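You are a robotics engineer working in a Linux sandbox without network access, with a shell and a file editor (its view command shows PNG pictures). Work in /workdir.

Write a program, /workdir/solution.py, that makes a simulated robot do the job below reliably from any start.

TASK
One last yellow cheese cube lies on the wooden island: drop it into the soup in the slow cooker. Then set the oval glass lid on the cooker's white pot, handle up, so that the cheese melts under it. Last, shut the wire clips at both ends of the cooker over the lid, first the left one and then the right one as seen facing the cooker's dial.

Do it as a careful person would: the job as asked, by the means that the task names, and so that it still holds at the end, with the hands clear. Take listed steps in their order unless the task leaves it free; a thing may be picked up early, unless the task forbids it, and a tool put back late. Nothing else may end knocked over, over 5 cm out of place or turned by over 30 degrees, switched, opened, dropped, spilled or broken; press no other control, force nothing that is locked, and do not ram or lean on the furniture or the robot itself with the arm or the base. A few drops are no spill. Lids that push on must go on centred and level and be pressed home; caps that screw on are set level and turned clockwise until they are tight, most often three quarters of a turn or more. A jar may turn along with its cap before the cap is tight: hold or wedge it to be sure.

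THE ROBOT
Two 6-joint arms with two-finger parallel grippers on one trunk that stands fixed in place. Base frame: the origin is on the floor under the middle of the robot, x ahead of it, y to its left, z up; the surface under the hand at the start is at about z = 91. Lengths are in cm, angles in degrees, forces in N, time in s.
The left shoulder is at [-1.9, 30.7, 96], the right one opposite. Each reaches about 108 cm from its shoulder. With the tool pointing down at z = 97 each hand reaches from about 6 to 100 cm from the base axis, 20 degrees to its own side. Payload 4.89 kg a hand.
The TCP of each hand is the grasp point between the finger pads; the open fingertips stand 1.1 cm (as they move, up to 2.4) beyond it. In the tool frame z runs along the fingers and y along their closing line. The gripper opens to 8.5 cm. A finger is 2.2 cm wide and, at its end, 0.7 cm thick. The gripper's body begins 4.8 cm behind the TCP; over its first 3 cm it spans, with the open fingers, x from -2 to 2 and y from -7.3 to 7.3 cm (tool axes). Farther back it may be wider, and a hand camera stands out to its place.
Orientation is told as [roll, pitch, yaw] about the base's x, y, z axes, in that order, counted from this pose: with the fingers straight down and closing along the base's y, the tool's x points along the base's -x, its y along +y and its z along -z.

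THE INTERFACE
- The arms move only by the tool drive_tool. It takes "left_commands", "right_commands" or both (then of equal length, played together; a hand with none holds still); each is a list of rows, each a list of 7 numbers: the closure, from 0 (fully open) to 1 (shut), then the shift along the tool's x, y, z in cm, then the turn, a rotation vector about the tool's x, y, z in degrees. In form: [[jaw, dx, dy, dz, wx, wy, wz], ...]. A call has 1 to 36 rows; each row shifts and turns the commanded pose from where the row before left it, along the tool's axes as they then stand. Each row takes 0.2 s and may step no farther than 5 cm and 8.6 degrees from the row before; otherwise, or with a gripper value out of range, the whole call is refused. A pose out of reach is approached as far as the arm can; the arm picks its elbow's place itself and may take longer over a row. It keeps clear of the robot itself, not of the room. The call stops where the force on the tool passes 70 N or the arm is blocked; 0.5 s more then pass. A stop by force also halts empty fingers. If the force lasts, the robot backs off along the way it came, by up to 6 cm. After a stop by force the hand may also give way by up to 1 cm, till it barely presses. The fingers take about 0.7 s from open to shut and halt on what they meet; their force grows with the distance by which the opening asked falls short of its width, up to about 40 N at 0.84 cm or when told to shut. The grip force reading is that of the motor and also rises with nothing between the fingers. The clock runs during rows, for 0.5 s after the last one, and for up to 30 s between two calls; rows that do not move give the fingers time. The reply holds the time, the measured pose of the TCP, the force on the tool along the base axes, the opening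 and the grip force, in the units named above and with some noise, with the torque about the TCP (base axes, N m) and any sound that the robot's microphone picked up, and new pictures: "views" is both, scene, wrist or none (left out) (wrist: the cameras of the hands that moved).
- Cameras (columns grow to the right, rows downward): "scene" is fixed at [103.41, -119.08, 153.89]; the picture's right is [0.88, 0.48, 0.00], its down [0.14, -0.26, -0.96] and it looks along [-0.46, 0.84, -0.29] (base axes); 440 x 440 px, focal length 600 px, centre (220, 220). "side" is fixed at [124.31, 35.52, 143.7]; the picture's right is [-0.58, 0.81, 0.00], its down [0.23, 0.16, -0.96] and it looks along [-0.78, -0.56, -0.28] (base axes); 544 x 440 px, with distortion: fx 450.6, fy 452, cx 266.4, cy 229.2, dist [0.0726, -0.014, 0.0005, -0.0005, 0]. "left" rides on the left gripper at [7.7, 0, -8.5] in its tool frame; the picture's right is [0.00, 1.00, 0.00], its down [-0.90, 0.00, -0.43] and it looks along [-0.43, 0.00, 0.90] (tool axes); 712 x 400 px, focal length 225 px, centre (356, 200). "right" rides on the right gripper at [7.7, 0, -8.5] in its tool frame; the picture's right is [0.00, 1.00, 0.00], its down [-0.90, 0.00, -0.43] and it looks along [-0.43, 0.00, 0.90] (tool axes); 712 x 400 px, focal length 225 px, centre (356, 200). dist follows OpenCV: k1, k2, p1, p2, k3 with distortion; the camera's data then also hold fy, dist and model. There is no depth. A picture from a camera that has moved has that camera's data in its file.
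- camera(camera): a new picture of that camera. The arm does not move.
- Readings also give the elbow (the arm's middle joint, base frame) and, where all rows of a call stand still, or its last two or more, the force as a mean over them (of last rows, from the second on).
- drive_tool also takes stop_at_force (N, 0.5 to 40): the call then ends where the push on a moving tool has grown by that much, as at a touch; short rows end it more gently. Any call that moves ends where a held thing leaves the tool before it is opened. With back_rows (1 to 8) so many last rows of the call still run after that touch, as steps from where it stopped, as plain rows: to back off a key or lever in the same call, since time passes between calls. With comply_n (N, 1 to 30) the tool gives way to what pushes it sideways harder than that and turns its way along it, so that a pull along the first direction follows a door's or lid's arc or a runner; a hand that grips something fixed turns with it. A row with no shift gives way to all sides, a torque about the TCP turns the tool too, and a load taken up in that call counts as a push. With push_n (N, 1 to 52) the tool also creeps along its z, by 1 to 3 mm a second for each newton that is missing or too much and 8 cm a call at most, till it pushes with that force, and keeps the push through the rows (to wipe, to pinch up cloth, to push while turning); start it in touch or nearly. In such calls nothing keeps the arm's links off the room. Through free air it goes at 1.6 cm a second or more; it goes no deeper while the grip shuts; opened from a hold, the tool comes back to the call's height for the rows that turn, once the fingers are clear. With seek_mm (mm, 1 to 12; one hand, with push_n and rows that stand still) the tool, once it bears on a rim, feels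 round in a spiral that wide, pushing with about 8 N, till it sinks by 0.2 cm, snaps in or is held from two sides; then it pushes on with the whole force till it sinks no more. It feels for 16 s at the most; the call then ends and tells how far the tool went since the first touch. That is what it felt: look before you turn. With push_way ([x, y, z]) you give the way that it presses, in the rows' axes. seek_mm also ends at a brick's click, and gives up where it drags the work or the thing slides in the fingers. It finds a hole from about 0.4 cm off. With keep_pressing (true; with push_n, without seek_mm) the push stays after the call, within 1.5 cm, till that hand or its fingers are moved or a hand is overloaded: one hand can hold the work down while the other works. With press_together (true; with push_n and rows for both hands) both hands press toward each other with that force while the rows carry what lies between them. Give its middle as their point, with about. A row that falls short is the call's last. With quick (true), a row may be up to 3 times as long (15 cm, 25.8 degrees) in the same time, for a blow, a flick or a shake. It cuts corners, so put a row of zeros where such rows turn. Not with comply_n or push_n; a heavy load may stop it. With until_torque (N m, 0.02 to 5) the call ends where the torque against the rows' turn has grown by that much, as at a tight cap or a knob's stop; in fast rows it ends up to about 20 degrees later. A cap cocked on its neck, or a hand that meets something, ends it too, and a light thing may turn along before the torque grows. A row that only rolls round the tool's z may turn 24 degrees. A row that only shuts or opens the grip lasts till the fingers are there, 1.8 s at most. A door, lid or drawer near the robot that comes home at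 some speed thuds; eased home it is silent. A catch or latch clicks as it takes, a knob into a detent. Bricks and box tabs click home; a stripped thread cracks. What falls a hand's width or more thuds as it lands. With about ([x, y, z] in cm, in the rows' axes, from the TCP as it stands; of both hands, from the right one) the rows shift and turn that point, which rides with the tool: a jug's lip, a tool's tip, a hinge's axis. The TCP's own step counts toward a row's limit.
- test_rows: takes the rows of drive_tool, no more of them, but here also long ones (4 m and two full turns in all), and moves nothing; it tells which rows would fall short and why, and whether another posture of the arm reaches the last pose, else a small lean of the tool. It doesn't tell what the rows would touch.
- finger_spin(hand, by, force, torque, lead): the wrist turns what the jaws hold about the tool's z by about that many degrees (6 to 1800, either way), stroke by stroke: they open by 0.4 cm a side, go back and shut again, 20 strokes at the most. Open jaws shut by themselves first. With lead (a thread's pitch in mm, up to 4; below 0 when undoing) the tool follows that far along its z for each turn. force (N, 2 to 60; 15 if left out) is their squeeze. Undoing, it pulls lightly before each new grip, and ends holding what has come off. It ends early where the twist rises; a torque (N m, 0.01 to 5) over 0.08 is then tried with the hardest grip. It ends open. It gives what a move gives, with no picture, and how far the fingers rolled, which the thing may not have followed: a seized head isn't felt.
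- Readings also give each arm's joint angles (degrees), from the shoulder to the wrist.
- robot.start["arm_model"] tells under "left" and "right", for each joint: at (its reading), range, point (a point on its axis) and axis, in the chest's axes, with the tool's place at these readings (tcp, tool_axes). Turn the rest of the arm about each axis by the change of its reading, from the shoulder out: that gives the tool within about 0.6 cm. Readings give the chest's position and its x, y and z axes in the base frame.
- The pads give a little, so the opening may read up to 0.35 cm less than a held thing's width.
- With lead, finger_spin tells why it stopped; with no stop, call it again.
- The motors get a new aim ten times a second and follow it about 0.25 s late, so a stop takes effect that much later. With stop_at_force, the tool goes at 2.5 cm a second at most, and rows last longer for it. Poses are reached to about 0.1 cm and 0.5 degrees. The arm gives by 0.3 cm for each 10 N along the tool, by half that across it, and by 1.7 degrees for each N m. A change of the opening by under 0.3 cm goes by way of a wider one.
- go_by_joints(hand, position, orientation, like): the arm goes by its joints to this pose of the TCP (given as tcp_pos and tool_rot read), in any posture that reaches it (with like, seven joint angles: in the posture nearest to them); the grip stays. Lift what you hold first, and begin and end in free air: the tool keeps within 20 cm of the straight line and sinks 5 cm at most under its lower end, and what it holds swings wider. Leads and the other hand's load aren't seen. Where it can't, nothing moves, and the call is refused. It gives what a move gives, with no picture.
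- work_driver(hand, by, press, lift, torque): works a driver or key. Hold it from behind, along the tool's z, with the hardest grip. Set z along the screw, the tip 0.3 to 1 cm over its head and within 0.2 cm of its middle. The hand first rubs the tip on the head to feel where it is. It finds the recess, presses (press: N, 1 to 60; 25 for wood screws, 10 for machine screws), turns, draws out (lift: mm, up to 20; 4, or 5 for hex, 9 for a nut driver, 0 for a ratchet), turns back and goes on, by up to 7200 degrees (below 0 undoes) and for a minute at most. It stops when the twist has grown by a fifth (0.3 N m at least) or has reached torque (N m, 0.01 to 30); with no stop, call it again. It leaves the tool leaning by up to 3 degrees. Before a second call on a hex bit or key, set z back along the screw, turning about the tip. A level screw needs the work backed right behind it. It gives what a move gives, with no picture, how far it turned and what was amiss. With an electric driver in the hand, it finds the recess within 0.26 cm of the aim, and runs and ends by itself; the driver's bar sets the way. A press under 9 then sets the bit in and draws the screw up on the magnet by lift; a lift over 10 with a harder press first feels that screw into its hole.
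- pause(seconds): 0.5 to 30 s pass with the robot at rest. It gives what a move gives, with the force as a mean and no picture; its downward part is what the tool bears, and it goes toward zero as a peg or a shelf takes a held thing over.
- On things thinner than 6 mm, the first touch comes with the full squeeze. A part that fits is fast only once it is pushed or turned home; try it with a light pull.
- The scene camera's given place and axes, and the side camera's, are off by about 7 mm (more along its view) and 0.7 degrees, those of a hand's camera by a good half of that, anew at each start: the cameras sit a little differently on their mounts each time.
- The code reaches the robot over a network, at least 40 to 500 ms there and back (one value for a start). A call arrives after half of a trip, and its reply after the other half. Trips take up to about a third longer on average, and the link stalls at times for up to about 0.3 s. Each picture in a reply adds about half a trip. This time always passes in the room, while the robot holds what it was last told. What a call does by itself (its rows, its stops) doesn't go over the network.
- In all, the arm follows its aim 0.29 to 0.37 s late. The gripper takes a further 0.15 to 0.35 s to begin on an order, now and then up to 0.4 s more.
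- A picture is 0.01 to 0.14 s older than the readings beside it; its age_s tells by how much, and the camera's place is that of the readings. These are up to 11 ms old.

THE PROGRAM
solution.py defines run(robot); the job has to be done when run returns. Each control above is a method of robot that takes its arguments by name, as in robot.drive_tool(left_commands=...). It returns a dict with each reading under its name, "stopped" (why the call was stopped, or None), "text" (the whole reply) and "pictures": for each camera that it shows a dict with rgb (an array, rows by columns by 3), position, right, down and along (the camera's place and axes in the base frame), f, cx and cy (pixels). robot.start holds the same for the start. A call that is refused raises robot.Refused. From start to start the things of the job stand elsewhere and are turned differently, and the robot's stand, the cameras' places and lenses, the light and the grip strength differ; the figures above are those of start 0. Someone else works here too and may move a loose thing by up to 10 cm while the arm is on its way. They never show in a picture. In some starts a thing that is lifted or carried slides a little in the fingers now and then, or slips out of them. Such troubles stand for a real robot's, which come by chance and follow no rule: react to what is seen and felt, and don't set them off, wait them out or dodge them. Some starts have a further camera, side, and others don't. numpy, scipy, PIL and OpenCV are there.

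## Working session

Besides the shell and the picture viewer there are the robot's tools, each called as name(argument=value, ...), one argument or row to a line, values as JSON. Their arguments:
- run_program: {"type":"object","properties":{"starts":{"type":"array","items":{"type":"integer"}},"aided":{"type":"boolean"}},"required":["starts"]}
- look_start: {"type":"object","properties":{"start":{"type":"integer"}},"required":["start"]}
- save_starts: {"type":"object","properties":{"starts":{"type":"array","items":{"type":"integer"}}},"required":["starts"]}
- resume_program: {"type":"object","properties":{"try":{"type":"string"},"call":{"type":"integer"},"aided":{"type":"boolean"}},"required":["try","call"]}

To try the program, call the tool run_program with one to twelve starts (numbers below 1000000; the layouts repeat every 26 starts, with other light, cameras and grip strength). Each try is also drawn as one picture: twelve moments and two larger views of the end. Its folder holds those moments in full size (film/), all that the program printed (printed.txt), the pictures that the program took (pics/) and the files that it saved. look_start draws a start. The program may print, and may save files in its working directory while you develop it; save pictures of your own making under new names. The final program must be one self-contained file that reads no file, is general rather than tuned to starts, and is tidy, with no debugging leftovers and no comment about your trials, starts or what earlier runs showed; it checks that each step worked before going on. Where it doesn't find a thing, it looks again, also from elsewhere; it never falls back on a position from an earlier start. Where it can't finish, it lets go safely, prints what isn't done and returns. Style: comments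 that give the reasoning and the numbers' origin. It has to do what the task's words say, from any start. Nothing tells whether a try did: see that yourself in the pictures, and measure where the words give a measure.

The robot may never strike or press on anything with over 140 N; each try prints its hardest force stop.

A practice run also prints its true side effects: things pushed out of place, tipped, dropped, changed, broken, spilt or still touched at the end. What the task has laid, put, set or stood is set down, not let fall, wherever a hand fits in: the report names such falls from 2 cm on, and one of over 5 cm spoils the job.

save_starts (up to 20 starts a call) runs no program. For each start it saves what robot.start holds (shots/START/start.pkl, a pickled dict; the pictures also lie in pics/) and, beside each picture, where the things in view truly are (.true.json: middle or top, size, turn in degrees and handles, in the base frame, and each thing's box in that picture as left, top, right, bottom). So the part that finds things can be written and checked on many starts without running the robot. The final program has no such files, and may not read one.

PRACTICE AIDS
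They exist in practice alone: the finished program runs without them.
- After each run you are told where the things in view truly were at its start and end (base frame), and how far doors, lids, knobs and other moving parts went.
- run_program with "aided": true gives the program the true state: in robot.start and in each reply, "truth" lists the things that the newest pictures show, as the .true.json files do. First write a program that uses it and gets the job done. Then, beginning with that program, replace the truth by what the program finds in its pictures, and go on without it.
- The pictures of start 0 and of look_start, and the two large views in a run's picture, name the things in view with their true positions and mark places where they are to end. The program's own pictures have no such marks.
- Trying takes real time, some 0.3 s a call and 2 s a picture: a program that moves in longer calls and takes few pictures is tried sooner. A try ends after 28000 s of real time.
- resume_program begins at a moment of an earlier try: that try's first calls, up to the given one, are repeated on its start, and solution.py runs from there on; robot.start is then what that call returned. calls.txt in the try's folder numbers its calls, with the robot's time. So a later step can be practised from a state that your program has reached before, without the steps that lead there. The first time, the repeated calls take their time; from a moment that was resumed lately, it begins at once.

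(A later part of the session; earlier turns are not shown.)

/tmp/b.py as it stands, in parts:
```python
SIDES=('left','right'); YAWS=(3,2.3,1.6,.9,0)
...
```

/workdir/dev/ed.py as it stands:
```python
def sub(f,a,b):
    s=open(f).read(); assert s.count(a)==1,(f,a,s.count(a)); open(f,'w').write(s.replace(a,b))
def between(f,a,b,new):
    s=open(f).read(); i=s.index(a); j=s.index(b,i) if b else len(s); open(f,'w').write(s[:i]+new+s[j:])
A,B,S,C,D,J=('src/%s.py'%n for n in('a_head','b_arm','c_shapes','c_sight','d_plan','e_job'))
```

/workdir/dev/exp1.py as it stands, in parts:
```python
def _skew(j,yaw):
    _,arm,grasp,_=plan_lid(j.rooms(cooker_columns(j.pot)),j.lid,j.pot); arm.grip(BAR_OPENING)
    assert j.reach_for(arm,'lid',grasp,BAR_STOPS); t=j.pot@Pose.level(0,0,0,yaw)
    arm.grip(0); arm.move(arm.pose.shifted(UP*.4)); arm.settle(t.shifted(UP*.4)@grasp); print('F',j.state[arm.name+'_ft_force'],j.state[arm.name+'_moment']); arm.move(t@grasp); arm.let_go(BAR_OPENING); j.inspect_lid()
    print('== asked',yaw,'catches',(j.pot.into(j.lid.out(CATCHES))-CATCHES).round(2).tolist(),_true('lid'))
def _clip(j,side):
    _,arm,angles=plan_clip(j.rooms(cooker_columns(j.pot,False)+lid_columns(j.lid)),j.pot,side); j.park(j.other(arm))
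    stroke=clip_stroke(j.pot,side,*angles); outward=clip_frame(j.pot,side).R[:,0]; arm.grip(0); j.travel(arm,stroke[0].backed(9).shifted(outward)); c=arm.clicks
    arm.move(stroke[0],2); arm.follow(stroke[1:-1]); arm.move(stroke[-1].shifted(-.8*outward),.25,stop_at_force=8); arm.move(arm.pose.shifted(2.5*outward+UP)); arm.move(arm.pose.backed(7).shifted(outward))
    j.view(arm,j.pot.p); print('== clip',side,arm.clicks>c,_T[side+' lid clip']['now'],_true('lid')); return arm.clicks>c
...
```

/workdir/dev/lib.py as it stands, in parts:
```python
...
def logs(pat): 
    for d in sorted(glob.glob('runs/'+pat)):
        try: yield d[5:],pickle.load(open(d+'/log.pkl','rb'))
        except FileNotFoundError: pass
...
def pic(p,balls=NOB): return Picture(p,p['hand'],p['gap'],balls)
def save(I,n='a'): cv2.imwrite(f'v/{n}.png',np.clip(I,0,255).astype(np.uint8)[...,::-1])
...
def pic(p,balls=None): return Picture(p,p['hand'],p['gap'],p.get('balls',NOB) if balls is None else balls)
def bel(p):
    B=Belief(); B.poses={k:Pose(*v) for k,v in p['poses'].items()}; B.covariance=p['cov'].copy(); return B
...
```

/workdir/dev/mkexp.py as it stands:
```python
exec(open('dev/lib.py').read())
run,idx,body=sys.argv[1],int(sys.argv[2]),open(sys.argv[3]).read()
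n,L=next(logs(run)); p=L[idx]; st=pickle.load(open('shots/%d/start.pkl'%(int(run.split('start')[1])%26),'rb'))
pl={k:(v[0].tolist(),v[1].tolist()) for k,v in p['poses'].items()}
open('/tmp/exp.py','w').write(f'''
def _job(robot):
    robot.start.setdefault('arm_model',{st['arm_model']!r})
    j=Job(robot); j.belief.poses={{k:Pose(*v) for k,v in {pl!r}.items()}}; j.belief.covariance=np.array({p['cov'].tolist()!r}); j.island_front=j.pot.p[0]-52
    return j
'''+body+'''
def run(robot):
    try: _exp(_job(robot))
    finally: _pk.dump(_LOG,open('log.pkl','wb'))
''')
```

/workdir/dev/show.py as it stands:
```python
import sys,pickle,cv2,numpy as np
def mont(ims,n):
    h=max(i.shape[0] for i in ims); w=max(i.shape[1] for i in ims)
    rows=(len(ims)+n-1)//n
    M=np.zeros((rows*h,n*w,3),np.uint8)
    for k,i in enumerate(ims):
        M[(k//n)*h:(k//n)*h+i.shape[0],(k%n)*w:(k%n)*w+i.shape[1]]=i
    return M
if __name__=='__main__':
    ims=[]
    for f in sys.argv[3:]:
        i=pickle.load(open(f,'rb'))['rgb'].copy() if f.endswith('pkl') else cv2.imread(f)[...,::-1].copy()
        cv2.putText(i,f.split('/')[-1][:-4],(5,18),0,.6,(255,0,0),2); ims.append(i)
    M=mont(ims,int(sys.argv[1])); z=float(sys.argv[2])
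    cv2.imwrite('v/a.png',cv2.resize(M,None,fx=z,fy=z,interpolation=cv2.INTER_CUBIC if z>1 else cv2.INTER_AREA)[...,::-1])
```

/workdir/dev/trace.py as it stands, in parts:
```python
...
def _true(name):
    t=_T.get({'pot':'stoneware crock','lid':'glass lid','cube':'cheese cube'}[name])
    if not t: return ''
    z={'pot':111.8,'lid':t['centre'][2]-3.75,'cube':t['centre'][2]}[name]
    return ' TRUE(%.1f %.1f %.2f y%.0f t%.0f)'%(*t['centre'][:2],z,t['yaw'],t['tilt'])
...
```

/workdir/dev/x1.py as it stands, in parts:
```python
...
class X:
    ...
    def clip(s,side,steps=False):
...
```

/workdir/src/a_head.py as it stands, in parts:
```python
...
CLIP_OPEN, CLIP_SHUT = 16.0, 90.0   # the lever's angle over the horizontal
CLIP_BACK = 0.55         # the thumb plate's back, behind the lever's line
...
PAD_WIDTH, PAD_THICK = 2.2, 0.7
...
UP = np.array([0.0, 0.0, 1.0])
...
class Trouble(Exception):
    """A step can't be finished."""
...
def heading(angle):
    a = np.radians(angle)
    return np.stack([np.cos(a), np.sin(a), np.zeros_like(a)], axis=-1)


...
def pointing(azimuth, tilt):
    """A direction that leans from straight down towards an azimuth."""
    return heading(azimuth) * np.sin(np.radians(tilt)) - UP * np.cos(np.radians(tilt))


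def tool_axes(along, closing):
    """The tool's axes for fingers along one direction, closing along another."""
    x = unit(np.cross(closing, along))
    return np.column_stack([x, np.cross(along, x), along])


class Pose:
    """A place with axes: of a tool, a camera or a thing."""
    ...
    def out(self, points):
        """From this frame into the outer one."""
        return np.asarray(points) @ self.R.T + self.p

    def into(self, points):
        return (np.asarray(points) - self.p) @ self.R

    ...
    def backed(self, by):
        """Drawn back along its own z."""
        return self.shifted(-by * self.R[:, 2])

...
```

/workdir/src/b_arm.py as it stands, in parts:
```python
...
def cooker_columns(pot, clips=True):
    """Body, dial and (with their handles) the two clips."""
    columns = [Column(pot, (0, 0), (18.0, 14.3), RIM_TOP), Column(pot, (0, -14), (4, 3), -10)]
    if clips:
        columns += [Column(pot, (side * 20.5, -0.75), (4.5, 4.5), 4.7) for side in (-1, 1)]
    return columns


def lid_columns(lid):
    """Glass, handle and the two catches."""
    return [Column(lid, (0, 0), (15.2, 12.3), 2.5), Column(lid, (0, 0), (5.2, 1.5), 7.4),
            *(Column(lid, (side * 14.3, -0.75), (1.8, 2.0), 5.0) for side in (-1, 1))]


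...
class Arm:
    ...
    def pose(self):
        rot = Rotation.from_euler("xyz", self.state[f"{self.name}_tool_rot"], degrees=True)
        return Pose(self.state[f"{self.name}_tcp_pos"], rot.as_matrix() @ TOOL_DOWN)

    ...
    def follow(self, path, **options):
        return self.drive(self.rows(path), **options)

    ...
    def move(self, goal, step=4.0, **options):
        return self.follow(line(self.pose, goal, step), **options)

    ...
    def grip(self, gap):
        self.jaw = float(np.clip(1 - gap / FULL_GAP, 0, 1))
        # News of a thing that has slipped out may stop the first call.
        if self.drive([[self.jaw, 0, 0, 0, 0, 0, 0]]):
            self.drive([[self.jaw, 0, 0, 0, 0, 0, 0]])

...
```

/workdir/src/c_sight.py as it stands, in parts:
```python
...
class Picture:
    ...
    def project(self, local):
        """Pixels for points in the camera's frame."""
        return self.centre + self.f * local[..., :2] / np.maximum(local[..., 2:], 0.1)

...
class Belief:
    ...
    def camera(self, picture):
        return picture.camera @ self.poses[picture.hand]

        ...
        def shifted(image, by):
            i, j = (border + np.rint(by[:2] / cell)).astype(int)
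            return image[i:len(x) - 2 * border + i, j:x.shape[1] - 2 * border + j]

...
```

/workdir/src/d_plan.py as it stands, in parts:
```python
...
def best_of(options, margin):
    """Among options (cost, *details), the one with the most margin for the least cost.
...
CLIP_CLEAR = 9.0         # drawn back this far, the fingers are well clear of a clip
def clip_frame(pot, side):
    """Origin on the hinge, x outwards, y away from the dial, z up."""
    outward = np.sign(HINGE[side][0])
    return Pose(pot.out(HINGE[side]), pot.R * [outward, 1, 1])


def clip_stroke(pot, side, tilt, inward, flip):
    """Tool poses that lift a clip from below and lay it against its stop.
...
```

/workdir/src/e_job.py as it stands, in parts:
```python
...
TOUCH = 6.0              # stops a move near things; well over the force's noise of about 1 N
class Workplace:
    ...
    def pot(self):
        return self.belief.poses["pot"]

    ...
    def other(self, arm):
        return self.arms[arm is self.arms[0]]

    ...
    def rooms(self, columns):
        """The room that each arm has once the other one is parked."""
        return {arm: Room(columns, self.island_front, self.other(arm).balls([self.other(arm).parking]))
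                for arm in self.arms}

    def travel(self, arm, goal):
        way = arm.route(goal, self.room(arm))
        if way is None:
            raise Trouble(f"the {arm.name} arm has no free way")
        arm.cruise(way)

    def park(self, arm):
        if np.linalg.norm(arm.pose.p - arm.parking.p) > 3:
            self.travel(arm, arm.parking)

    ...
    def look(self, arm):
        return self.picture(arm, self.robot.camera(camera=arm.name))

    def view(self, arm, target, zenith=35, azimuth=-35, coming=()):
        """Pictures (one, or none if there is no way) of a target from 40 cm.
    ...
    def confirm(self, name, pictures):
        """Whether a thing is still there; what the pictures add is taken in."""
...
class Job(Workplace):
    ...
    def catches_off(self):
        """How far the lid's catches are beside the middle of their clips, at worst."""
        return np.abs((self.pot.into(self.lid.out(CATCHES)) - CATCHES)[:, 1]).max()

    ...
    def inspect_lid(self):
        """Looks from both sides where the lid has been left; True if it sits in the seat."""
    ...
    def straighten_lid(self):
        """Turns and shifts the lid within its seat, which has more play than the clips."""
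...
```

resume_program(
  try="013_start52",
  call=65,
  aided=true,
)

```text
start 52: the program ran to its end; ended at 452 s after 161 calls; force stops 0; side effects: none; picture: runs/014_start52/film.png
truly, at the start (base frame, cm): cheese cube middle [22.8, -21.9, 91.8], turned -34.0 degrees; stoneware crock middle [70.0, -15.0, 105.5], turned -104.0 degrees; glass lid middle [28.4, 1.9, 94.8], turned 103.0 degrees; crock rim top [70.0, -15.0, 111.8], turned -104.0 degrees; left lid clip middle [74.8, 6.6, 111.1], turned to 16.0 degrees (shut 90.0, open 16.0); right lid clip middle [63.7, -36.2, 111.1], turned to 16.0 degrees (shut 90.0, open 16.0); beef crumble middle [61.7, -22.4, 109.6], turned -104.0 degrees; potato chunk middle [60.3, -17.3, 109.3], turned -104.0 degrees; beef crumble middle [62.8, -23.1, 109.9], turned -104.0 degrees; beef crumble middle [60.3, -15.7, 109.6], turned -104.0 degrees; beef crumble middle [63.8, -24.8, 109.9], turned -104.0 degrees; potato chunk middle [63.6, -20.8, 109.4], turned -104.0 degrees; potato chunk middle [62.7, -17.8, 109.3], turned -104.0 degrees; beef crumble middle [62.2, -14.8, 109.8], turned -104.0 degrees; carrot piece middle [65.4, -23.2, 109.6], turned -104.0 degrees; potato chunk middle [65.9, -25.4, 109.5], turned -104.0 degrees
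truly, at the end (base frame, cm): cheese cube middle [76.2, -12.3, 100.1], turned 76.0 degrees; stoneware crock middle [70.0, -15.0, 105.5], turned -104.0 degrees; glass lid middle [70.0, -15.1, 115.6], turned -102.0 degrees; crock rim top [70.0, -15.0, 111.8], turned -104.0 degrees; left lid clip middle [74.2, 3.7, 113.8], turned to 85.5 degrees (shut 90.0, open 16.0); right lid clip middle [63.7, -36.2, 111.1], turned to 16.0 degrees (shut 90.0, open 16.0); melting cheese piece middle [60.3, -12.2, 109.3], turned -104.0 degrees; beef crumble middle [61.4, -10.5, 109.4], turned -104.0 degrees; melting cheese piece middle [61.7, -9.0, 109.4], turned -104.0 degrees; celery piece middle [61.4, -12.1, 109.4], turned -104.0 degrees; potato chunk middle [63.4, -10.2, 109.7], turned -104.0 degrees; beef crumble middle [60.4, -15.7, 109.6], turned -104.0 degrees; beef crumble middle [62.2, -14.8, 109.8], turned -104.0 degrees; beef crumble middle [63.7, -12.7, 109.6], turned -104.0 degrees; potato chunk middle [60.3, -17.3, 109.3], turned -104.0 degrees; potato chunk middle [65.2, -6.5, 109.5], turned -104.0 degrees
truly, parts that move: left lid clip turns from 90 (shut) to 16 (open) degrees: 16 at the start, 16 to 85.6 on the way, 85.5 at the end; right lid clip turns from 90 (shut) to 16 (open) degrees: 16 at the start, 16 to 16 on the way, 16 at the end; heat dial turns from 0 (shut) to 180 (open) degrees: 60 at the start, 60 to 60 on the way, 60 at the end
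t True (70.01 -15.05 111.84 y-103.9 t0.1) q0.88 e75 TRUE(70.0 -15.0 111.80 y-104 t0)
297.4 #17 track lid True (70.03 -15.25 111.89 y-101.3 t0.8) q0.84 e81 TRUE(70.0 -15.2 111.85 y-101 t1) rel (0.19 0.07 0.05 y2.6 t0.7)
297.4 inspect True (0.19 0.07 0.05 y2.6 t0.7)
== asked 1.6 catches [[0.2, -0.6, -0.12], [0.17, 0.72, 0.21]]  TRUE(70.0 -15.2 111.85 y-101 t1)
314.9 left STOP stopped in row 4 (left hand): the force on the tool changed by as much {'stop_at_force': 8} short [ 0.36  1.32 -0.29] []
== clip left False 85.6  TRUE(70.0 -15.2 111.85 y-101 t1)
331.4 #19 confirm lid True (70.01 -15.26 111.90 y-101.2 t0.8) q0.90 e43 TRUE(70.0 -15.2 111.85 y-101 t1)
336.3 #20 confirm lid True (69.98 -15.25 111.91 y-101.2 t0.7) q0.90 e34 TRUE(70.0 -15.2 111.85 y-101 t1)
339.8 #21 confirm lid True (69.96 -15.25 111.92 y-101.1 t0.8) q0.86 e22 TRUE(70.0 -15.2 111.85 y-101 t1)
343.7 reach_for lid right tilt 10 True
F [-4.3, 1.0, -9.6] [-0.24, -0.02, 0.54]
362.9 #23 confirm pot True (70.01 -15.05 111.85 y-103.9 t0.1) q0.88 e71 TRUE(70.0 -15.0 111.80 y-104 t0)
362.9 #23 track lid True (70.04 -15.27 111.97 y-101.4 t0.9) q0.84 e82 TRUE(70.0 -15.2 111.95 y-101 t1) rel (0.21 0.08 0.12 y2.5 t0.8)
362.9 inspect True (0.21 0.08 0.12 y2.5 t0.8)
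== asked 0.9 catches [[0.2, -0.57, -0.08], [0.17, 0.69, 0.31]]  TRUE(70.0 -15.2 111.95 y-101 t1)
381.4 left STOP stopped in row 4 (left hand): the force on the tool changed by as much {'stop_at_force': 8} short [ 0.18  1.36 -0.16] []
== clip left False 85.5  TRUE(70.0 -15.2 111.95 y-101 t1)
397.9 #25 confirm lid True (70.03 -15.26 111.96 y-101.3 t0.9) q0.88 e41 TRUE(70.0 -15.2 111.95 y-101 t1)
402.8 #26 confirm lid True (70.01 -15.26 111.96 y-101.2 t0.8) q0.89 e34 TRUE(70.0 -15.2 111.95 y-101 t1)
406.3 #27 confirm lid True (70.00 -15.26 111.96 y-101.2 t0.8) q0.87 e23 TRUE(70.0 -15.2 111.95 y-101 t1)
408.0 reach_for lid right tilt 10 True
F [-1.6, -0.1, -10.8] [-0.3, -0.05, 0.36]
426.9 #29 confirm pot True (70.02 -15.05 111.86 y-103.9 t0.1) q0.89 e73 TRUE(70.0 -15.0 111.80 y-104 t0)
426.9 #29 track lid True (70.03 -15.24 111.86 y-101.5 t0.6) q0.83 e80 TRUE(70.0 -15.1 111.85 y-102 t0) rel (0.18 0.06 0.00 y2.4 t0.5)
426.9 inspect True (0.18 0.06 0.00 y2.4 t0.5)
== asked 0 catches [[0.19, -0.53, -0.11], [0.16, 0.65, 0.12]]  TRUE(70.0 -15.1 111.85 y-102 t0)
445.3 left STOP stopped in row 4 (left hand): the force on the tool changed by as much {'stop_at_force': 8} short [ 0.29  1.33 -0.34] []
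== clip left False 85.5  TRUE(70.0 -15.1 111.85 y-102 t0)
```

```bash
cd /workdir; grep "==\|^F\|inspect" runs/014_start52/printed.txt | cut -c1-200; cat > dev/t13.py <<'E'
exec(open('dev/lib.py').read())
n,L=next(logs('014_start52')); ims=[]
for i in(len(L)-1,len(L)-2,len(L)-3,len(L)-6,0,4):
    p=L[i]; B=bel(L[min(i+1,len(L)-1)]); P=pic(p); cam=B.camera(P); uv=P.project(cam.into(B.poses['pot'].out([-15.5,-.6,4]))).astype(int)
    print(i,p['tag'],p['hand'],uv)
    x,y=np.clip(uv[0]-45,0,622),np.clip(uv[1]-45,0,310); ims.append(cv2.resize(p['rgb'][y:y+90,x:x+90],None,fx=6,fy=6,interpolation=cv2.INTER_CUBIC))
save(mont(ims,3))
E
python3 dev/t13.py
```

```text
F [0.1, 0.3, -8.3] [0.01, 0.01, -0.02]
165.8 inspect True (0.02 0.05 -0.07 y3.1 t0.3)
== asked 3 catches [[0.06, -0.71, -0.13], [0.02, 0.81, -0.01]]  TRUE(70.0 -15.0 111.75 y-101 t0)
== clip left False 85.4  TRUE(70.0 -15.0 111.75 y-101 t0)
F [-0.5, 8.1, -13.3] [-0.22, -0.01, 0.28]
233.3 inspect True (0.16 0.02 0.01 y2.8 t0.5)
== asked 2.3 catches [[0.18, -0.69, -0.12], [0.14, 0.7, 0.13]]  TRUE(70.0 -15.1 111.85 y-101 t0)
== clip left False 85.5  TRUE(70.0 -15.1 111.85 y-101 t0)
F [-2.8, 2.2, -10.3] [-0.34, -0.05, 0.44]
297.4 inspect True (0.19 0.07 0.05 y2.6 t0.7)
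== asked 1.6 catches [[0.2, -0.6, -0.12], [0.17, 0.72, 0.21]]  TRUE(70.0 -15.2 111.85 y-101 t1)
== clip left False 85.6  TRUE(70.0 -15.2 111.85 y-101 t1)
F [-4.3, 1.0, -9.6] [-0.24, -0.02, 0.54]
362.9 inspect True (0.21 0.08 0.12 y2.5 t0.8)
== asked 0.9 catches [[0.2, -0.57, -0.08], [0.17, 0.69, 0.31]]  TRUE(70.0 -15.2 111.95 y-101 t1)
== clip left False 85.5  TRUE(70.0 -15.2 111.95 y-101 t1)
F [-1.6, -0.1, -10.8] [-0.3, -0.05, 0.36]
426.9 inspect True (0.18 0.06 0.00 y2.4 t0.5)
== asked 0 catches [[0.19, -0.53, -0.11], [0.16, 0.65, 0.12]]  TRUE(70.0 -15.1 111.85 y-102 t0)
== clip left False 85.5  TRUE(70.0 -15.1 111.85 y-102 t0)
29 look/view left [314   4]
28 look/view right [344 209]
27 look/view left [379 219]
24 look/reach_for right [354 271]
0 look/reach_for right [360 270]
4 look/view right [344 211]
```

View /workdir/v/a.png

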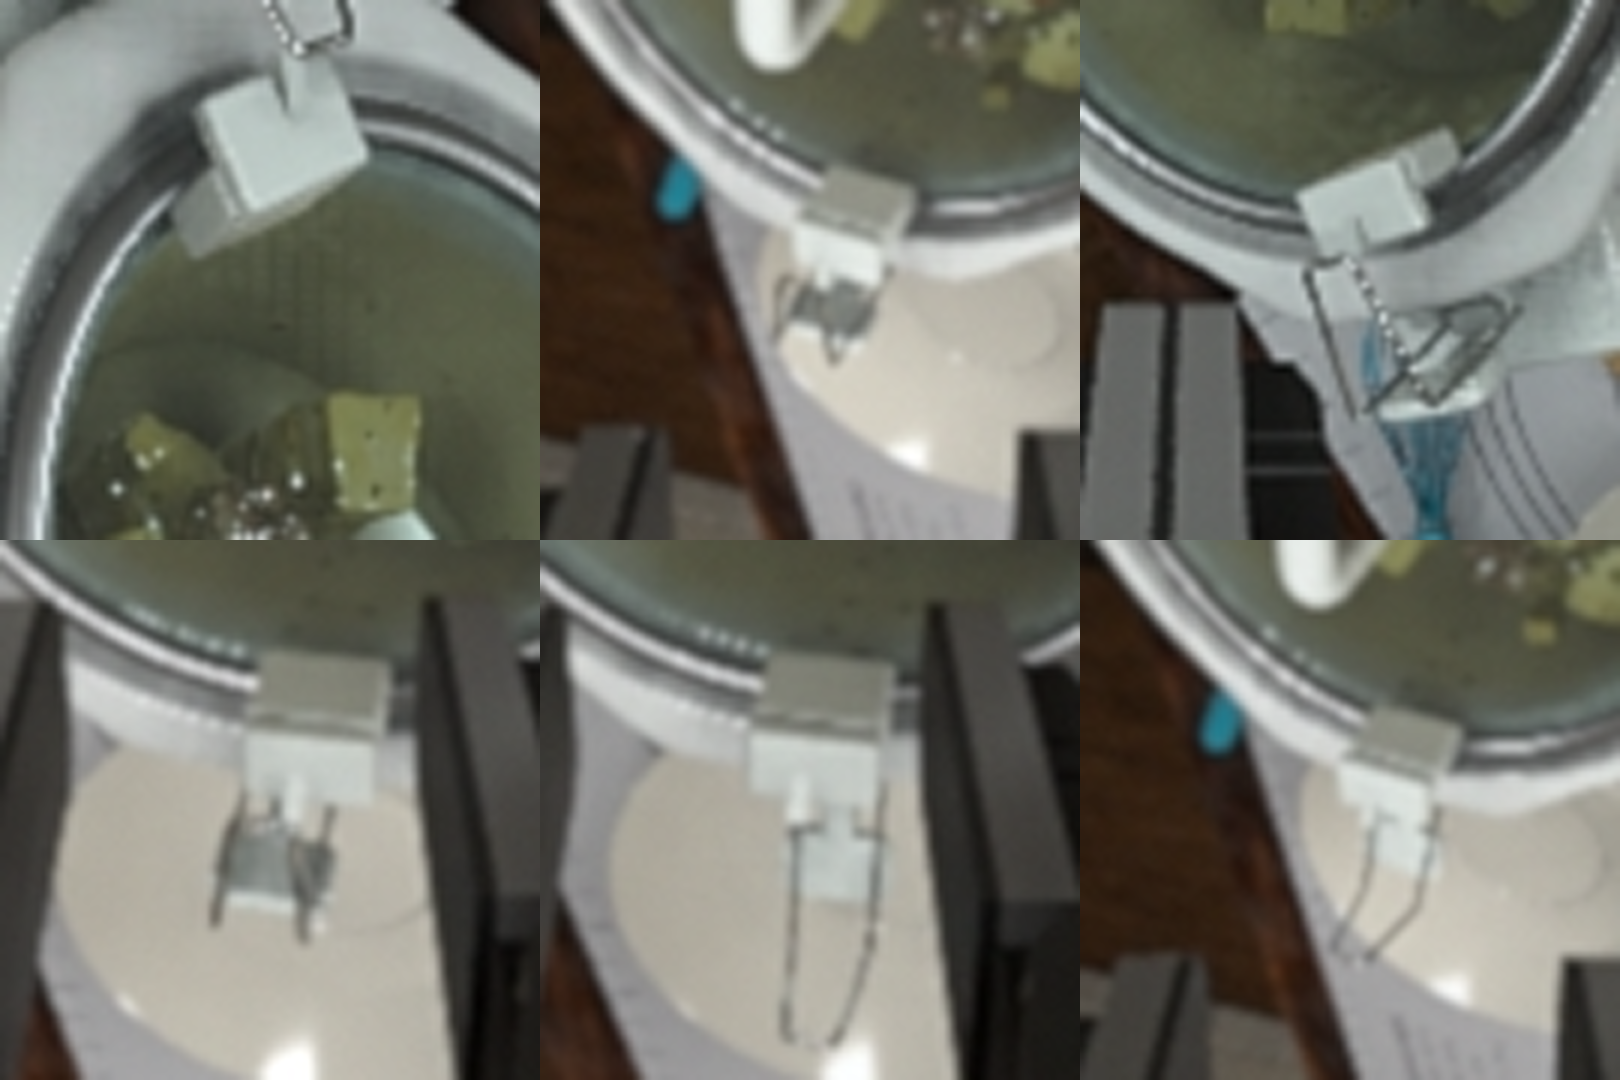

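```bash
cd /workdir; python3 - <<'E'
exec(open('dev/ed.py').read())
between(D,"def clip_stroke(",None,'''def clip_strokes(pot, side, tilt, inward, flip):
    """Tool poses that swing a clip shut against its stop, and poses that swing it back.

    The shut fingers serve as a rod, nearly along the hinge.  Pushing square
    to the lever from underneath can't jam, as a push from outside would at
    the open angle.
    """
    frame = clip_frame(pot, side)
    along = frame.R @ pointing(90 + inward, tilt)
    outward = frame.R @ heading(inward)
    axes = tool_axes(along, np.cross(along, flip * outward))

    def rod(angle, radius, behind, y):
        c, s = np.cos(np.radians(angle)), np.sin(np.radians(angle))
        return Pose(frame.out([radius * c + behind * s, y, radius * s - behind * c]), axes)

    # From the thumb plate's end, 1.3 cm clear of the cooker's handle, to its
    # middle.  The rod crosses the plate's near edge at the TCP.
    shut = [rod(angle, np.interp(angle, (0, 60), (4.7, 3.9)),
                CLIP_BACK + np.interp(angle, (45, 90), (1.35, PAD_WIDTH / 2)), -1.55)
            for angle in np.arange(0, CLIP_SHUT + 1, 7.5)]
    # The rod's end fits between lever, catch, rim and wire with 0.6 cm all round.
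    back = [rod(angle, 5.0, -1.8, -2.5) for angle in np.arange(CLIP_SHUT, 44, -7.5)]
    return shut, back


def plan_clip(rooms, pot, side):
    """(cost, arm, the angles for clip_strokes), or None."""
    def margin(arm, angles):
        return min(arm.margin([stroke[0].backed(CLIP_CLEAR)] + stroke, rooms[arm])
                   for stroke in clip_strokes(pot, side, *angles))

    return best_of([(abs(tilt - 65) / 20 + inward / 15 + (flip < 0) + (arm.name != side) / 2,
                     arm, (tilt, inward, flip)) for arm, tilt, inward, flip
                    in itertools.product(rooms, (55, 65, 75), (0, 10, 20), (1, -1))], margin)


''')
between(J,"    # The clips.","    def clear_hands",'''    # The clips.
    def shut_clip(self, side):
        for _ in range(4):
            plan = plan_clip(self.rooms(cooker_columns(self.pot, False) + lid_columns(self.lid)),
                             self.pot, side)
            if plan is None:
                raise Trouble(f"the {side} clip is out of reach")
            _, arm, angles = plan
            self.park(self.other(arm))
            # The fingers will hide the cooker, so this is the last look.
            if self.confirm("pot", self.view(arm, self.pot.p)):
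                shut, back = clip_strokes(self.pot, side, *angles)
                arm.grip(0)
                if self.swing_shut(arm, shut, clip_frame(self.pot, side).R[:, 0]):
                    return
                # The wire has landed on the hook and holds the lid fast.
                self.swing_back(arm, back)
            if not self.inspect_lid():
                raise Trouble("the lid has come out of its seat")
            if self.catches_off() > self.CATCH_PLAY / 2:
                self.straighten_lid()
        raise Trouble(f"the {side} clip doesn't click shut")

    def swing_shut(self, arm, stroke, outward):
        """True if the clip clicks, as it does only where its wire has gone over the hook."""
        self.travel(arm, stroke[0].backed(CLIP_CLEAR).shifted(outward))
        clicks = arm.clicks
        # The clip takes about 1 N; it would take 40 to tip the cooker.
        if not (arm.move(stroke[0], 2, stop_at_force=TOUCH)
                or arm.follow(stroke[1:-1], stop_at_force=2 * TOUCH)):
            arm.move(stroke[-1].shifted(-0.8 * outward), 0.25, stop_at_force=8)
            arm.move(arm.pose.shifted(2.5 * outward + UP))
        arm.move(arm.pose.backed(CLIP_CLEAR - 2).shifted(outward))
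        return arm.clicks > clicks

    def swing_back(self, arm, stroke):
        self.travel(arm, stroke[0].backed(CLIP_CLEAR))
        if not arm.move(stroke[0], 1.5, stop_at_force=TOUCH):
            arm.follow(stroke[1:], stop_at_force=2 * TOUCH)
        arm.move(arm.pose.backed(CLIP_CLEAR), 2)

''')
between('dev/exp1.py','def _clip',None,'''def _clip(j,side):
    _,arm,angles=plan_clip(j.rooms(cooker_columns(j.pot,False)+lid_columns(j.lid)),j.pot,side); j.park(j.other(arm))
    shut,back=clip_strokes(j.pot,side,*angles); arm.grip(0); ok=j.swing_shut(arm,shut,clip_frame(j.pot,side).R[:,0])
    j.swing_back(arm,back); j.view(arm,j.pot.p); print('== clip',side,ok,'then',_T[side+' lid clip']['now'],_true('lid'))
def _exp(j):
    for yaw in YAWS:
        _skew(j,yaw)
        for side in SIDES: _clip(j,side)
''')
E
python3 dev/feas.py | cut -d'|' -f3,4 | sed 's/[0-9.]*s$//' | sort | uniq -c
(echo "SIDES=('left','right'); YAWS=(2.4,1.6)"; cat dev/exp1.py) > /tmp/b.py; python3 dev/mkexp.py 013_start52 22 /tmp/b.py; sh dev/mk.sh dev/trace.py /tmp/exp.py
```

```text
     26  left 0.4 l (65, 0, 1) | right 0.1 r (65, 0, 1) 
1429 solution.py
```

resume_program(
  try="013_start52",
  call=65,
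  aided=true,
)

```text
start 52: the program ran to its end; ended at 350 s after 98 calls; force stops 0; side effects: none; picture: runs/015_start52/film.png
truly, at the start (base frame, cm): cheese cube middle [22.8, -21.9, 91.8], turned -34.0 degrees; stoneware crock middle [70.0, -15.0, 105.5], turned -104.0 degrees; glass lid middle [28.4, 1.9, 94.8], turned 103.0 degrees; crock rim top [70.0, -15.0, 111.8], turned -104.0 degrees; left lid clip middle [74.8, 6.6, 111.1], turned to 16.0 degrees (shut 90.0, open 16.0); right lid clip middle [63.7, -36.2, 111.1], turned to 16.0 degrees (shut 90.0, open 16.0); beef crumble middle [61.7, -22.4, 109.6], turned -104.0 degrees; potato chunk middle [60.3, -17.3, 109.3], turned -104.0 degrees; beef crumble middle [62.8, -23.1, 109.9], turned -104.0 degrees; beef crumble middle [60.3, -15.7, 109.6], turned -104.0 degrees; beef crumble middle [63.8, -24.8, 109.9], turned -104.0 degrees; potato chunk middle [63.6, -20.8, 109.4], turned -104.0 degrees; potato chunk middle [62.7, -17.8, 109.3], turned -104.0 degrees; beef crumble middle [62.2, -14.8, 109.8], turned -104.0 degrees; carrot piece middle [65.4, -23.2, 109.6], turned -104.0 degrees; potato chunk middle [65.9, -25.4, 109.5], turned -104.0 degrees
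truly, at the end (base frame, cm): cheese cube middle [76.1, -12.2, 100.1], turned 63.0 degrees; stoneware crock middle [70.0, -15.0, 105.5], turned -104.0 degrees; glass lid middle [70.1, -15.0, 115.5], turned -102.0 degrees; crock rim top [70.0, -15.0, 111.8], turned -104.0 degrees; left lid clip middle [74.1, 3.4, 113.8], turned to 90.0 degrees (shut 90.0, open 16.0); right lid clip middle [63.9, -35.6, 112.5], turned to 40.5 degrees (shut 90.0, open 16.0); carrot piece middle [60.5, -21.8, 109.6], turned -104.0 degrees; beef crumble middle [60.3, -20.6, 109.3], turned -104.0 degrees; beef crumble middle [61.7, -22.5, 109.6], turned -104.0 degrees; beef crumble middle [62.8, -23.1, 109.9], turned -104.0 degrees; potato chunk middle [60.3, -17.3, 109.3], turned -104.0 degrees; beef crumble middle [60.3, -15.7, 109.6], turned -104.0 degrees; beef crumble middle [62.2, -14.8, 109.8], turned -104.0 degrees; beef crumble middle [63.9, -24.8, 109.9], turned -104.0 degrees; potato chunk middle [63.6, -20.8, 109.4], turned -104.0 degrees; potato chunk middle [62.7, -17.8, 109.3], turned -104.0 degrees
truly, parts that move: left lid clip turns from 90 (shut) to 16 (open) degrees: 16 at the start, 16 to 90 on the way, 90 at the end; right lid clip turns from 90 (shut) to 16 (open) degrees: 16 at the start, 16 to 85.4 on the way, 40.5 at the end
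15.0 111.75 y-105 t0)
139.8 #2 confirm lid True (70.09 -15.12 111.79 y-104.6 t0.3) q0.90 e34 TRUE(70.1 -15.0 111.75 y-105 t0)
143.2 #3 confirm lid True (70.07 -15.12 111.80 y-104.5 t0.4) q0.86 e22 TRUE(70.1 -15.0 111.75 y-105 t0)
147.2 reach_for lid right tilt 10 True
F [0.1, -0.2, -8.0] [-0.01, -0.02, -0.01]
165.7 #5 confirm pot True (70.01 -15.05 111.84 y-103.9 t0.1) q0.89 e77 TRUE(70.0 -15.0 111.80 y-104 t0)
165.7 #5 track lid True (70.07 -15.13 111.77 y-101.5 t0.4) q0.85 e83 TRUE(70.1 -15.1 111.75 y-102 t0) rel (0.06 0.08 -0.07 y2.4 t0.3)
165.7 inspect True (0.06 0.08 -0.07 y2.4 t0.3)
== asked 2.4 catches [[0.09, -0.51, -0.13], [0.07, 0.66, -0.01]]  TRUE(70.1 -15.1 111.75 y-102 t0)
188.4 left STOP stopped in row 4 (left hand): the force on the tool changed by as much {'stop_at_force': 8} short [ 0.36  1.37 -0.07] []
== clip left False then 44.9  TRUE(70.1 -15.1 111.75 y-102 t0)
225.7 right STOP stopped in row 3 (right hand): the force on the tool changed by as muc {'stop_at_force': 8} short [-0.44 -1.24 -0.18] []
== clip right False then 43.0  TRUE(70.1 -15.1 111.75 y-102 t0)
246.6 #8 confirm lid True (70.06 -15.12 111.77 y-101.5 t0.3) q0.89 e43 TRUE(70.1 -15.1 111.75 y-102 t0)
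251.7 #9 confirm lid True (70.04 -15.12 111.77 y-101.4 t0.4) q0.90 e34 TRUE(70.1 -15.1 111.75 y-102 t0)
255.1 #10 confirm lid True (70.03 -15.12 111.78 y-101.4 t0.4) q0.87 e23 TRUE(70.1 -15.1 111.75 y-102 t0)
256.7 reach_for lid right tilt 10 True
F [-0.3, 0.5, -8.5] [-0.02, -0.07, 0.01]
275.9 #12 confirm pot True (70.01 -15.05 111.84 y-103.9 t0.1) q0.89 e73 TRUE(70.0 -15.0 111.80 y-104 t0)
275.9 #12 track lid True (70.14 -15.04 111.76 y-102.0 t0.3) q0.83 e79 TRUE(70.1 -15.0 111.75 y-102 t0) rel (-0.04 0.13 -0.08 y1.9 t0.2)
275.9 inspect True (-0.04 0.13 -0.08 y1.9 t0.2)
== asked 1.6 catches [[-0.02, -0.35, -0.13], [-0.04, 0.59, -0.03]]  TRUE(70.1 -15.0 111.75 y-102 t0)
295.8 left   {'stop_at_force': 12.0} short [-0.06 -0.1  -0.06] ['heard: click']
297.5 left STOP stopped in row 5 (left hand): the force on the tool changed by as much {'stop_at_force': 8} short [ 0.2   1.04 -0.25] []
306.8 left STOP stopped in row 6 (left hand): the force on the tool changed by as much {'stop_at_force': 6.0} short [-0.33 -0.1   0.43] []
== clip left True then 90.0  TRUE(70.1 -15.0 111.75 y-102 t0)
332.2 right STOP stopped in row 3 (right hand): the force on the tool changed by as muc {'stop_at_force': 8} short [-0.26 -1.3  -0.32] []
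== clip right False then 40.5  TRUE(70.1 -15.0 111.75 y-102 t0)
```

```bash
cd /workdir; tail -3 runs/015_start52/calls.txt; python3 - <<'E'
exec(open('dev/ed.py').read())
between('dev/exp1.py',"    j.swing_back",None,'''    if not ok: j.swing_back(arm,back)
    j.view(arm,j.pot.p); print('== clip',side,ok,'then',_T[side+' lid clip']['now'],_true('lid')); return ok
def _exp(j):
    todo=list(SIDES)
    for yaw in YAWS:
        _skew(j,yaw)
        todo=[side for side in todo if not _clip(j,side)]
        if not todo: break
''')
E
(echo "SIDES=('right',); YAWS=(1.0,0.5,0)"; cat dev/exp1.py) > /tmp/b.py; python3 dev/mkexp.py 015_start52 -1 /tmp/b.py; sh dev/mk.sh dev/trace.py /tmp/exp.py
```

```text
161 346.1 s drive_tool
162 349.0 s drive_tool
163 349.3 s camera
1432 solution.py
```

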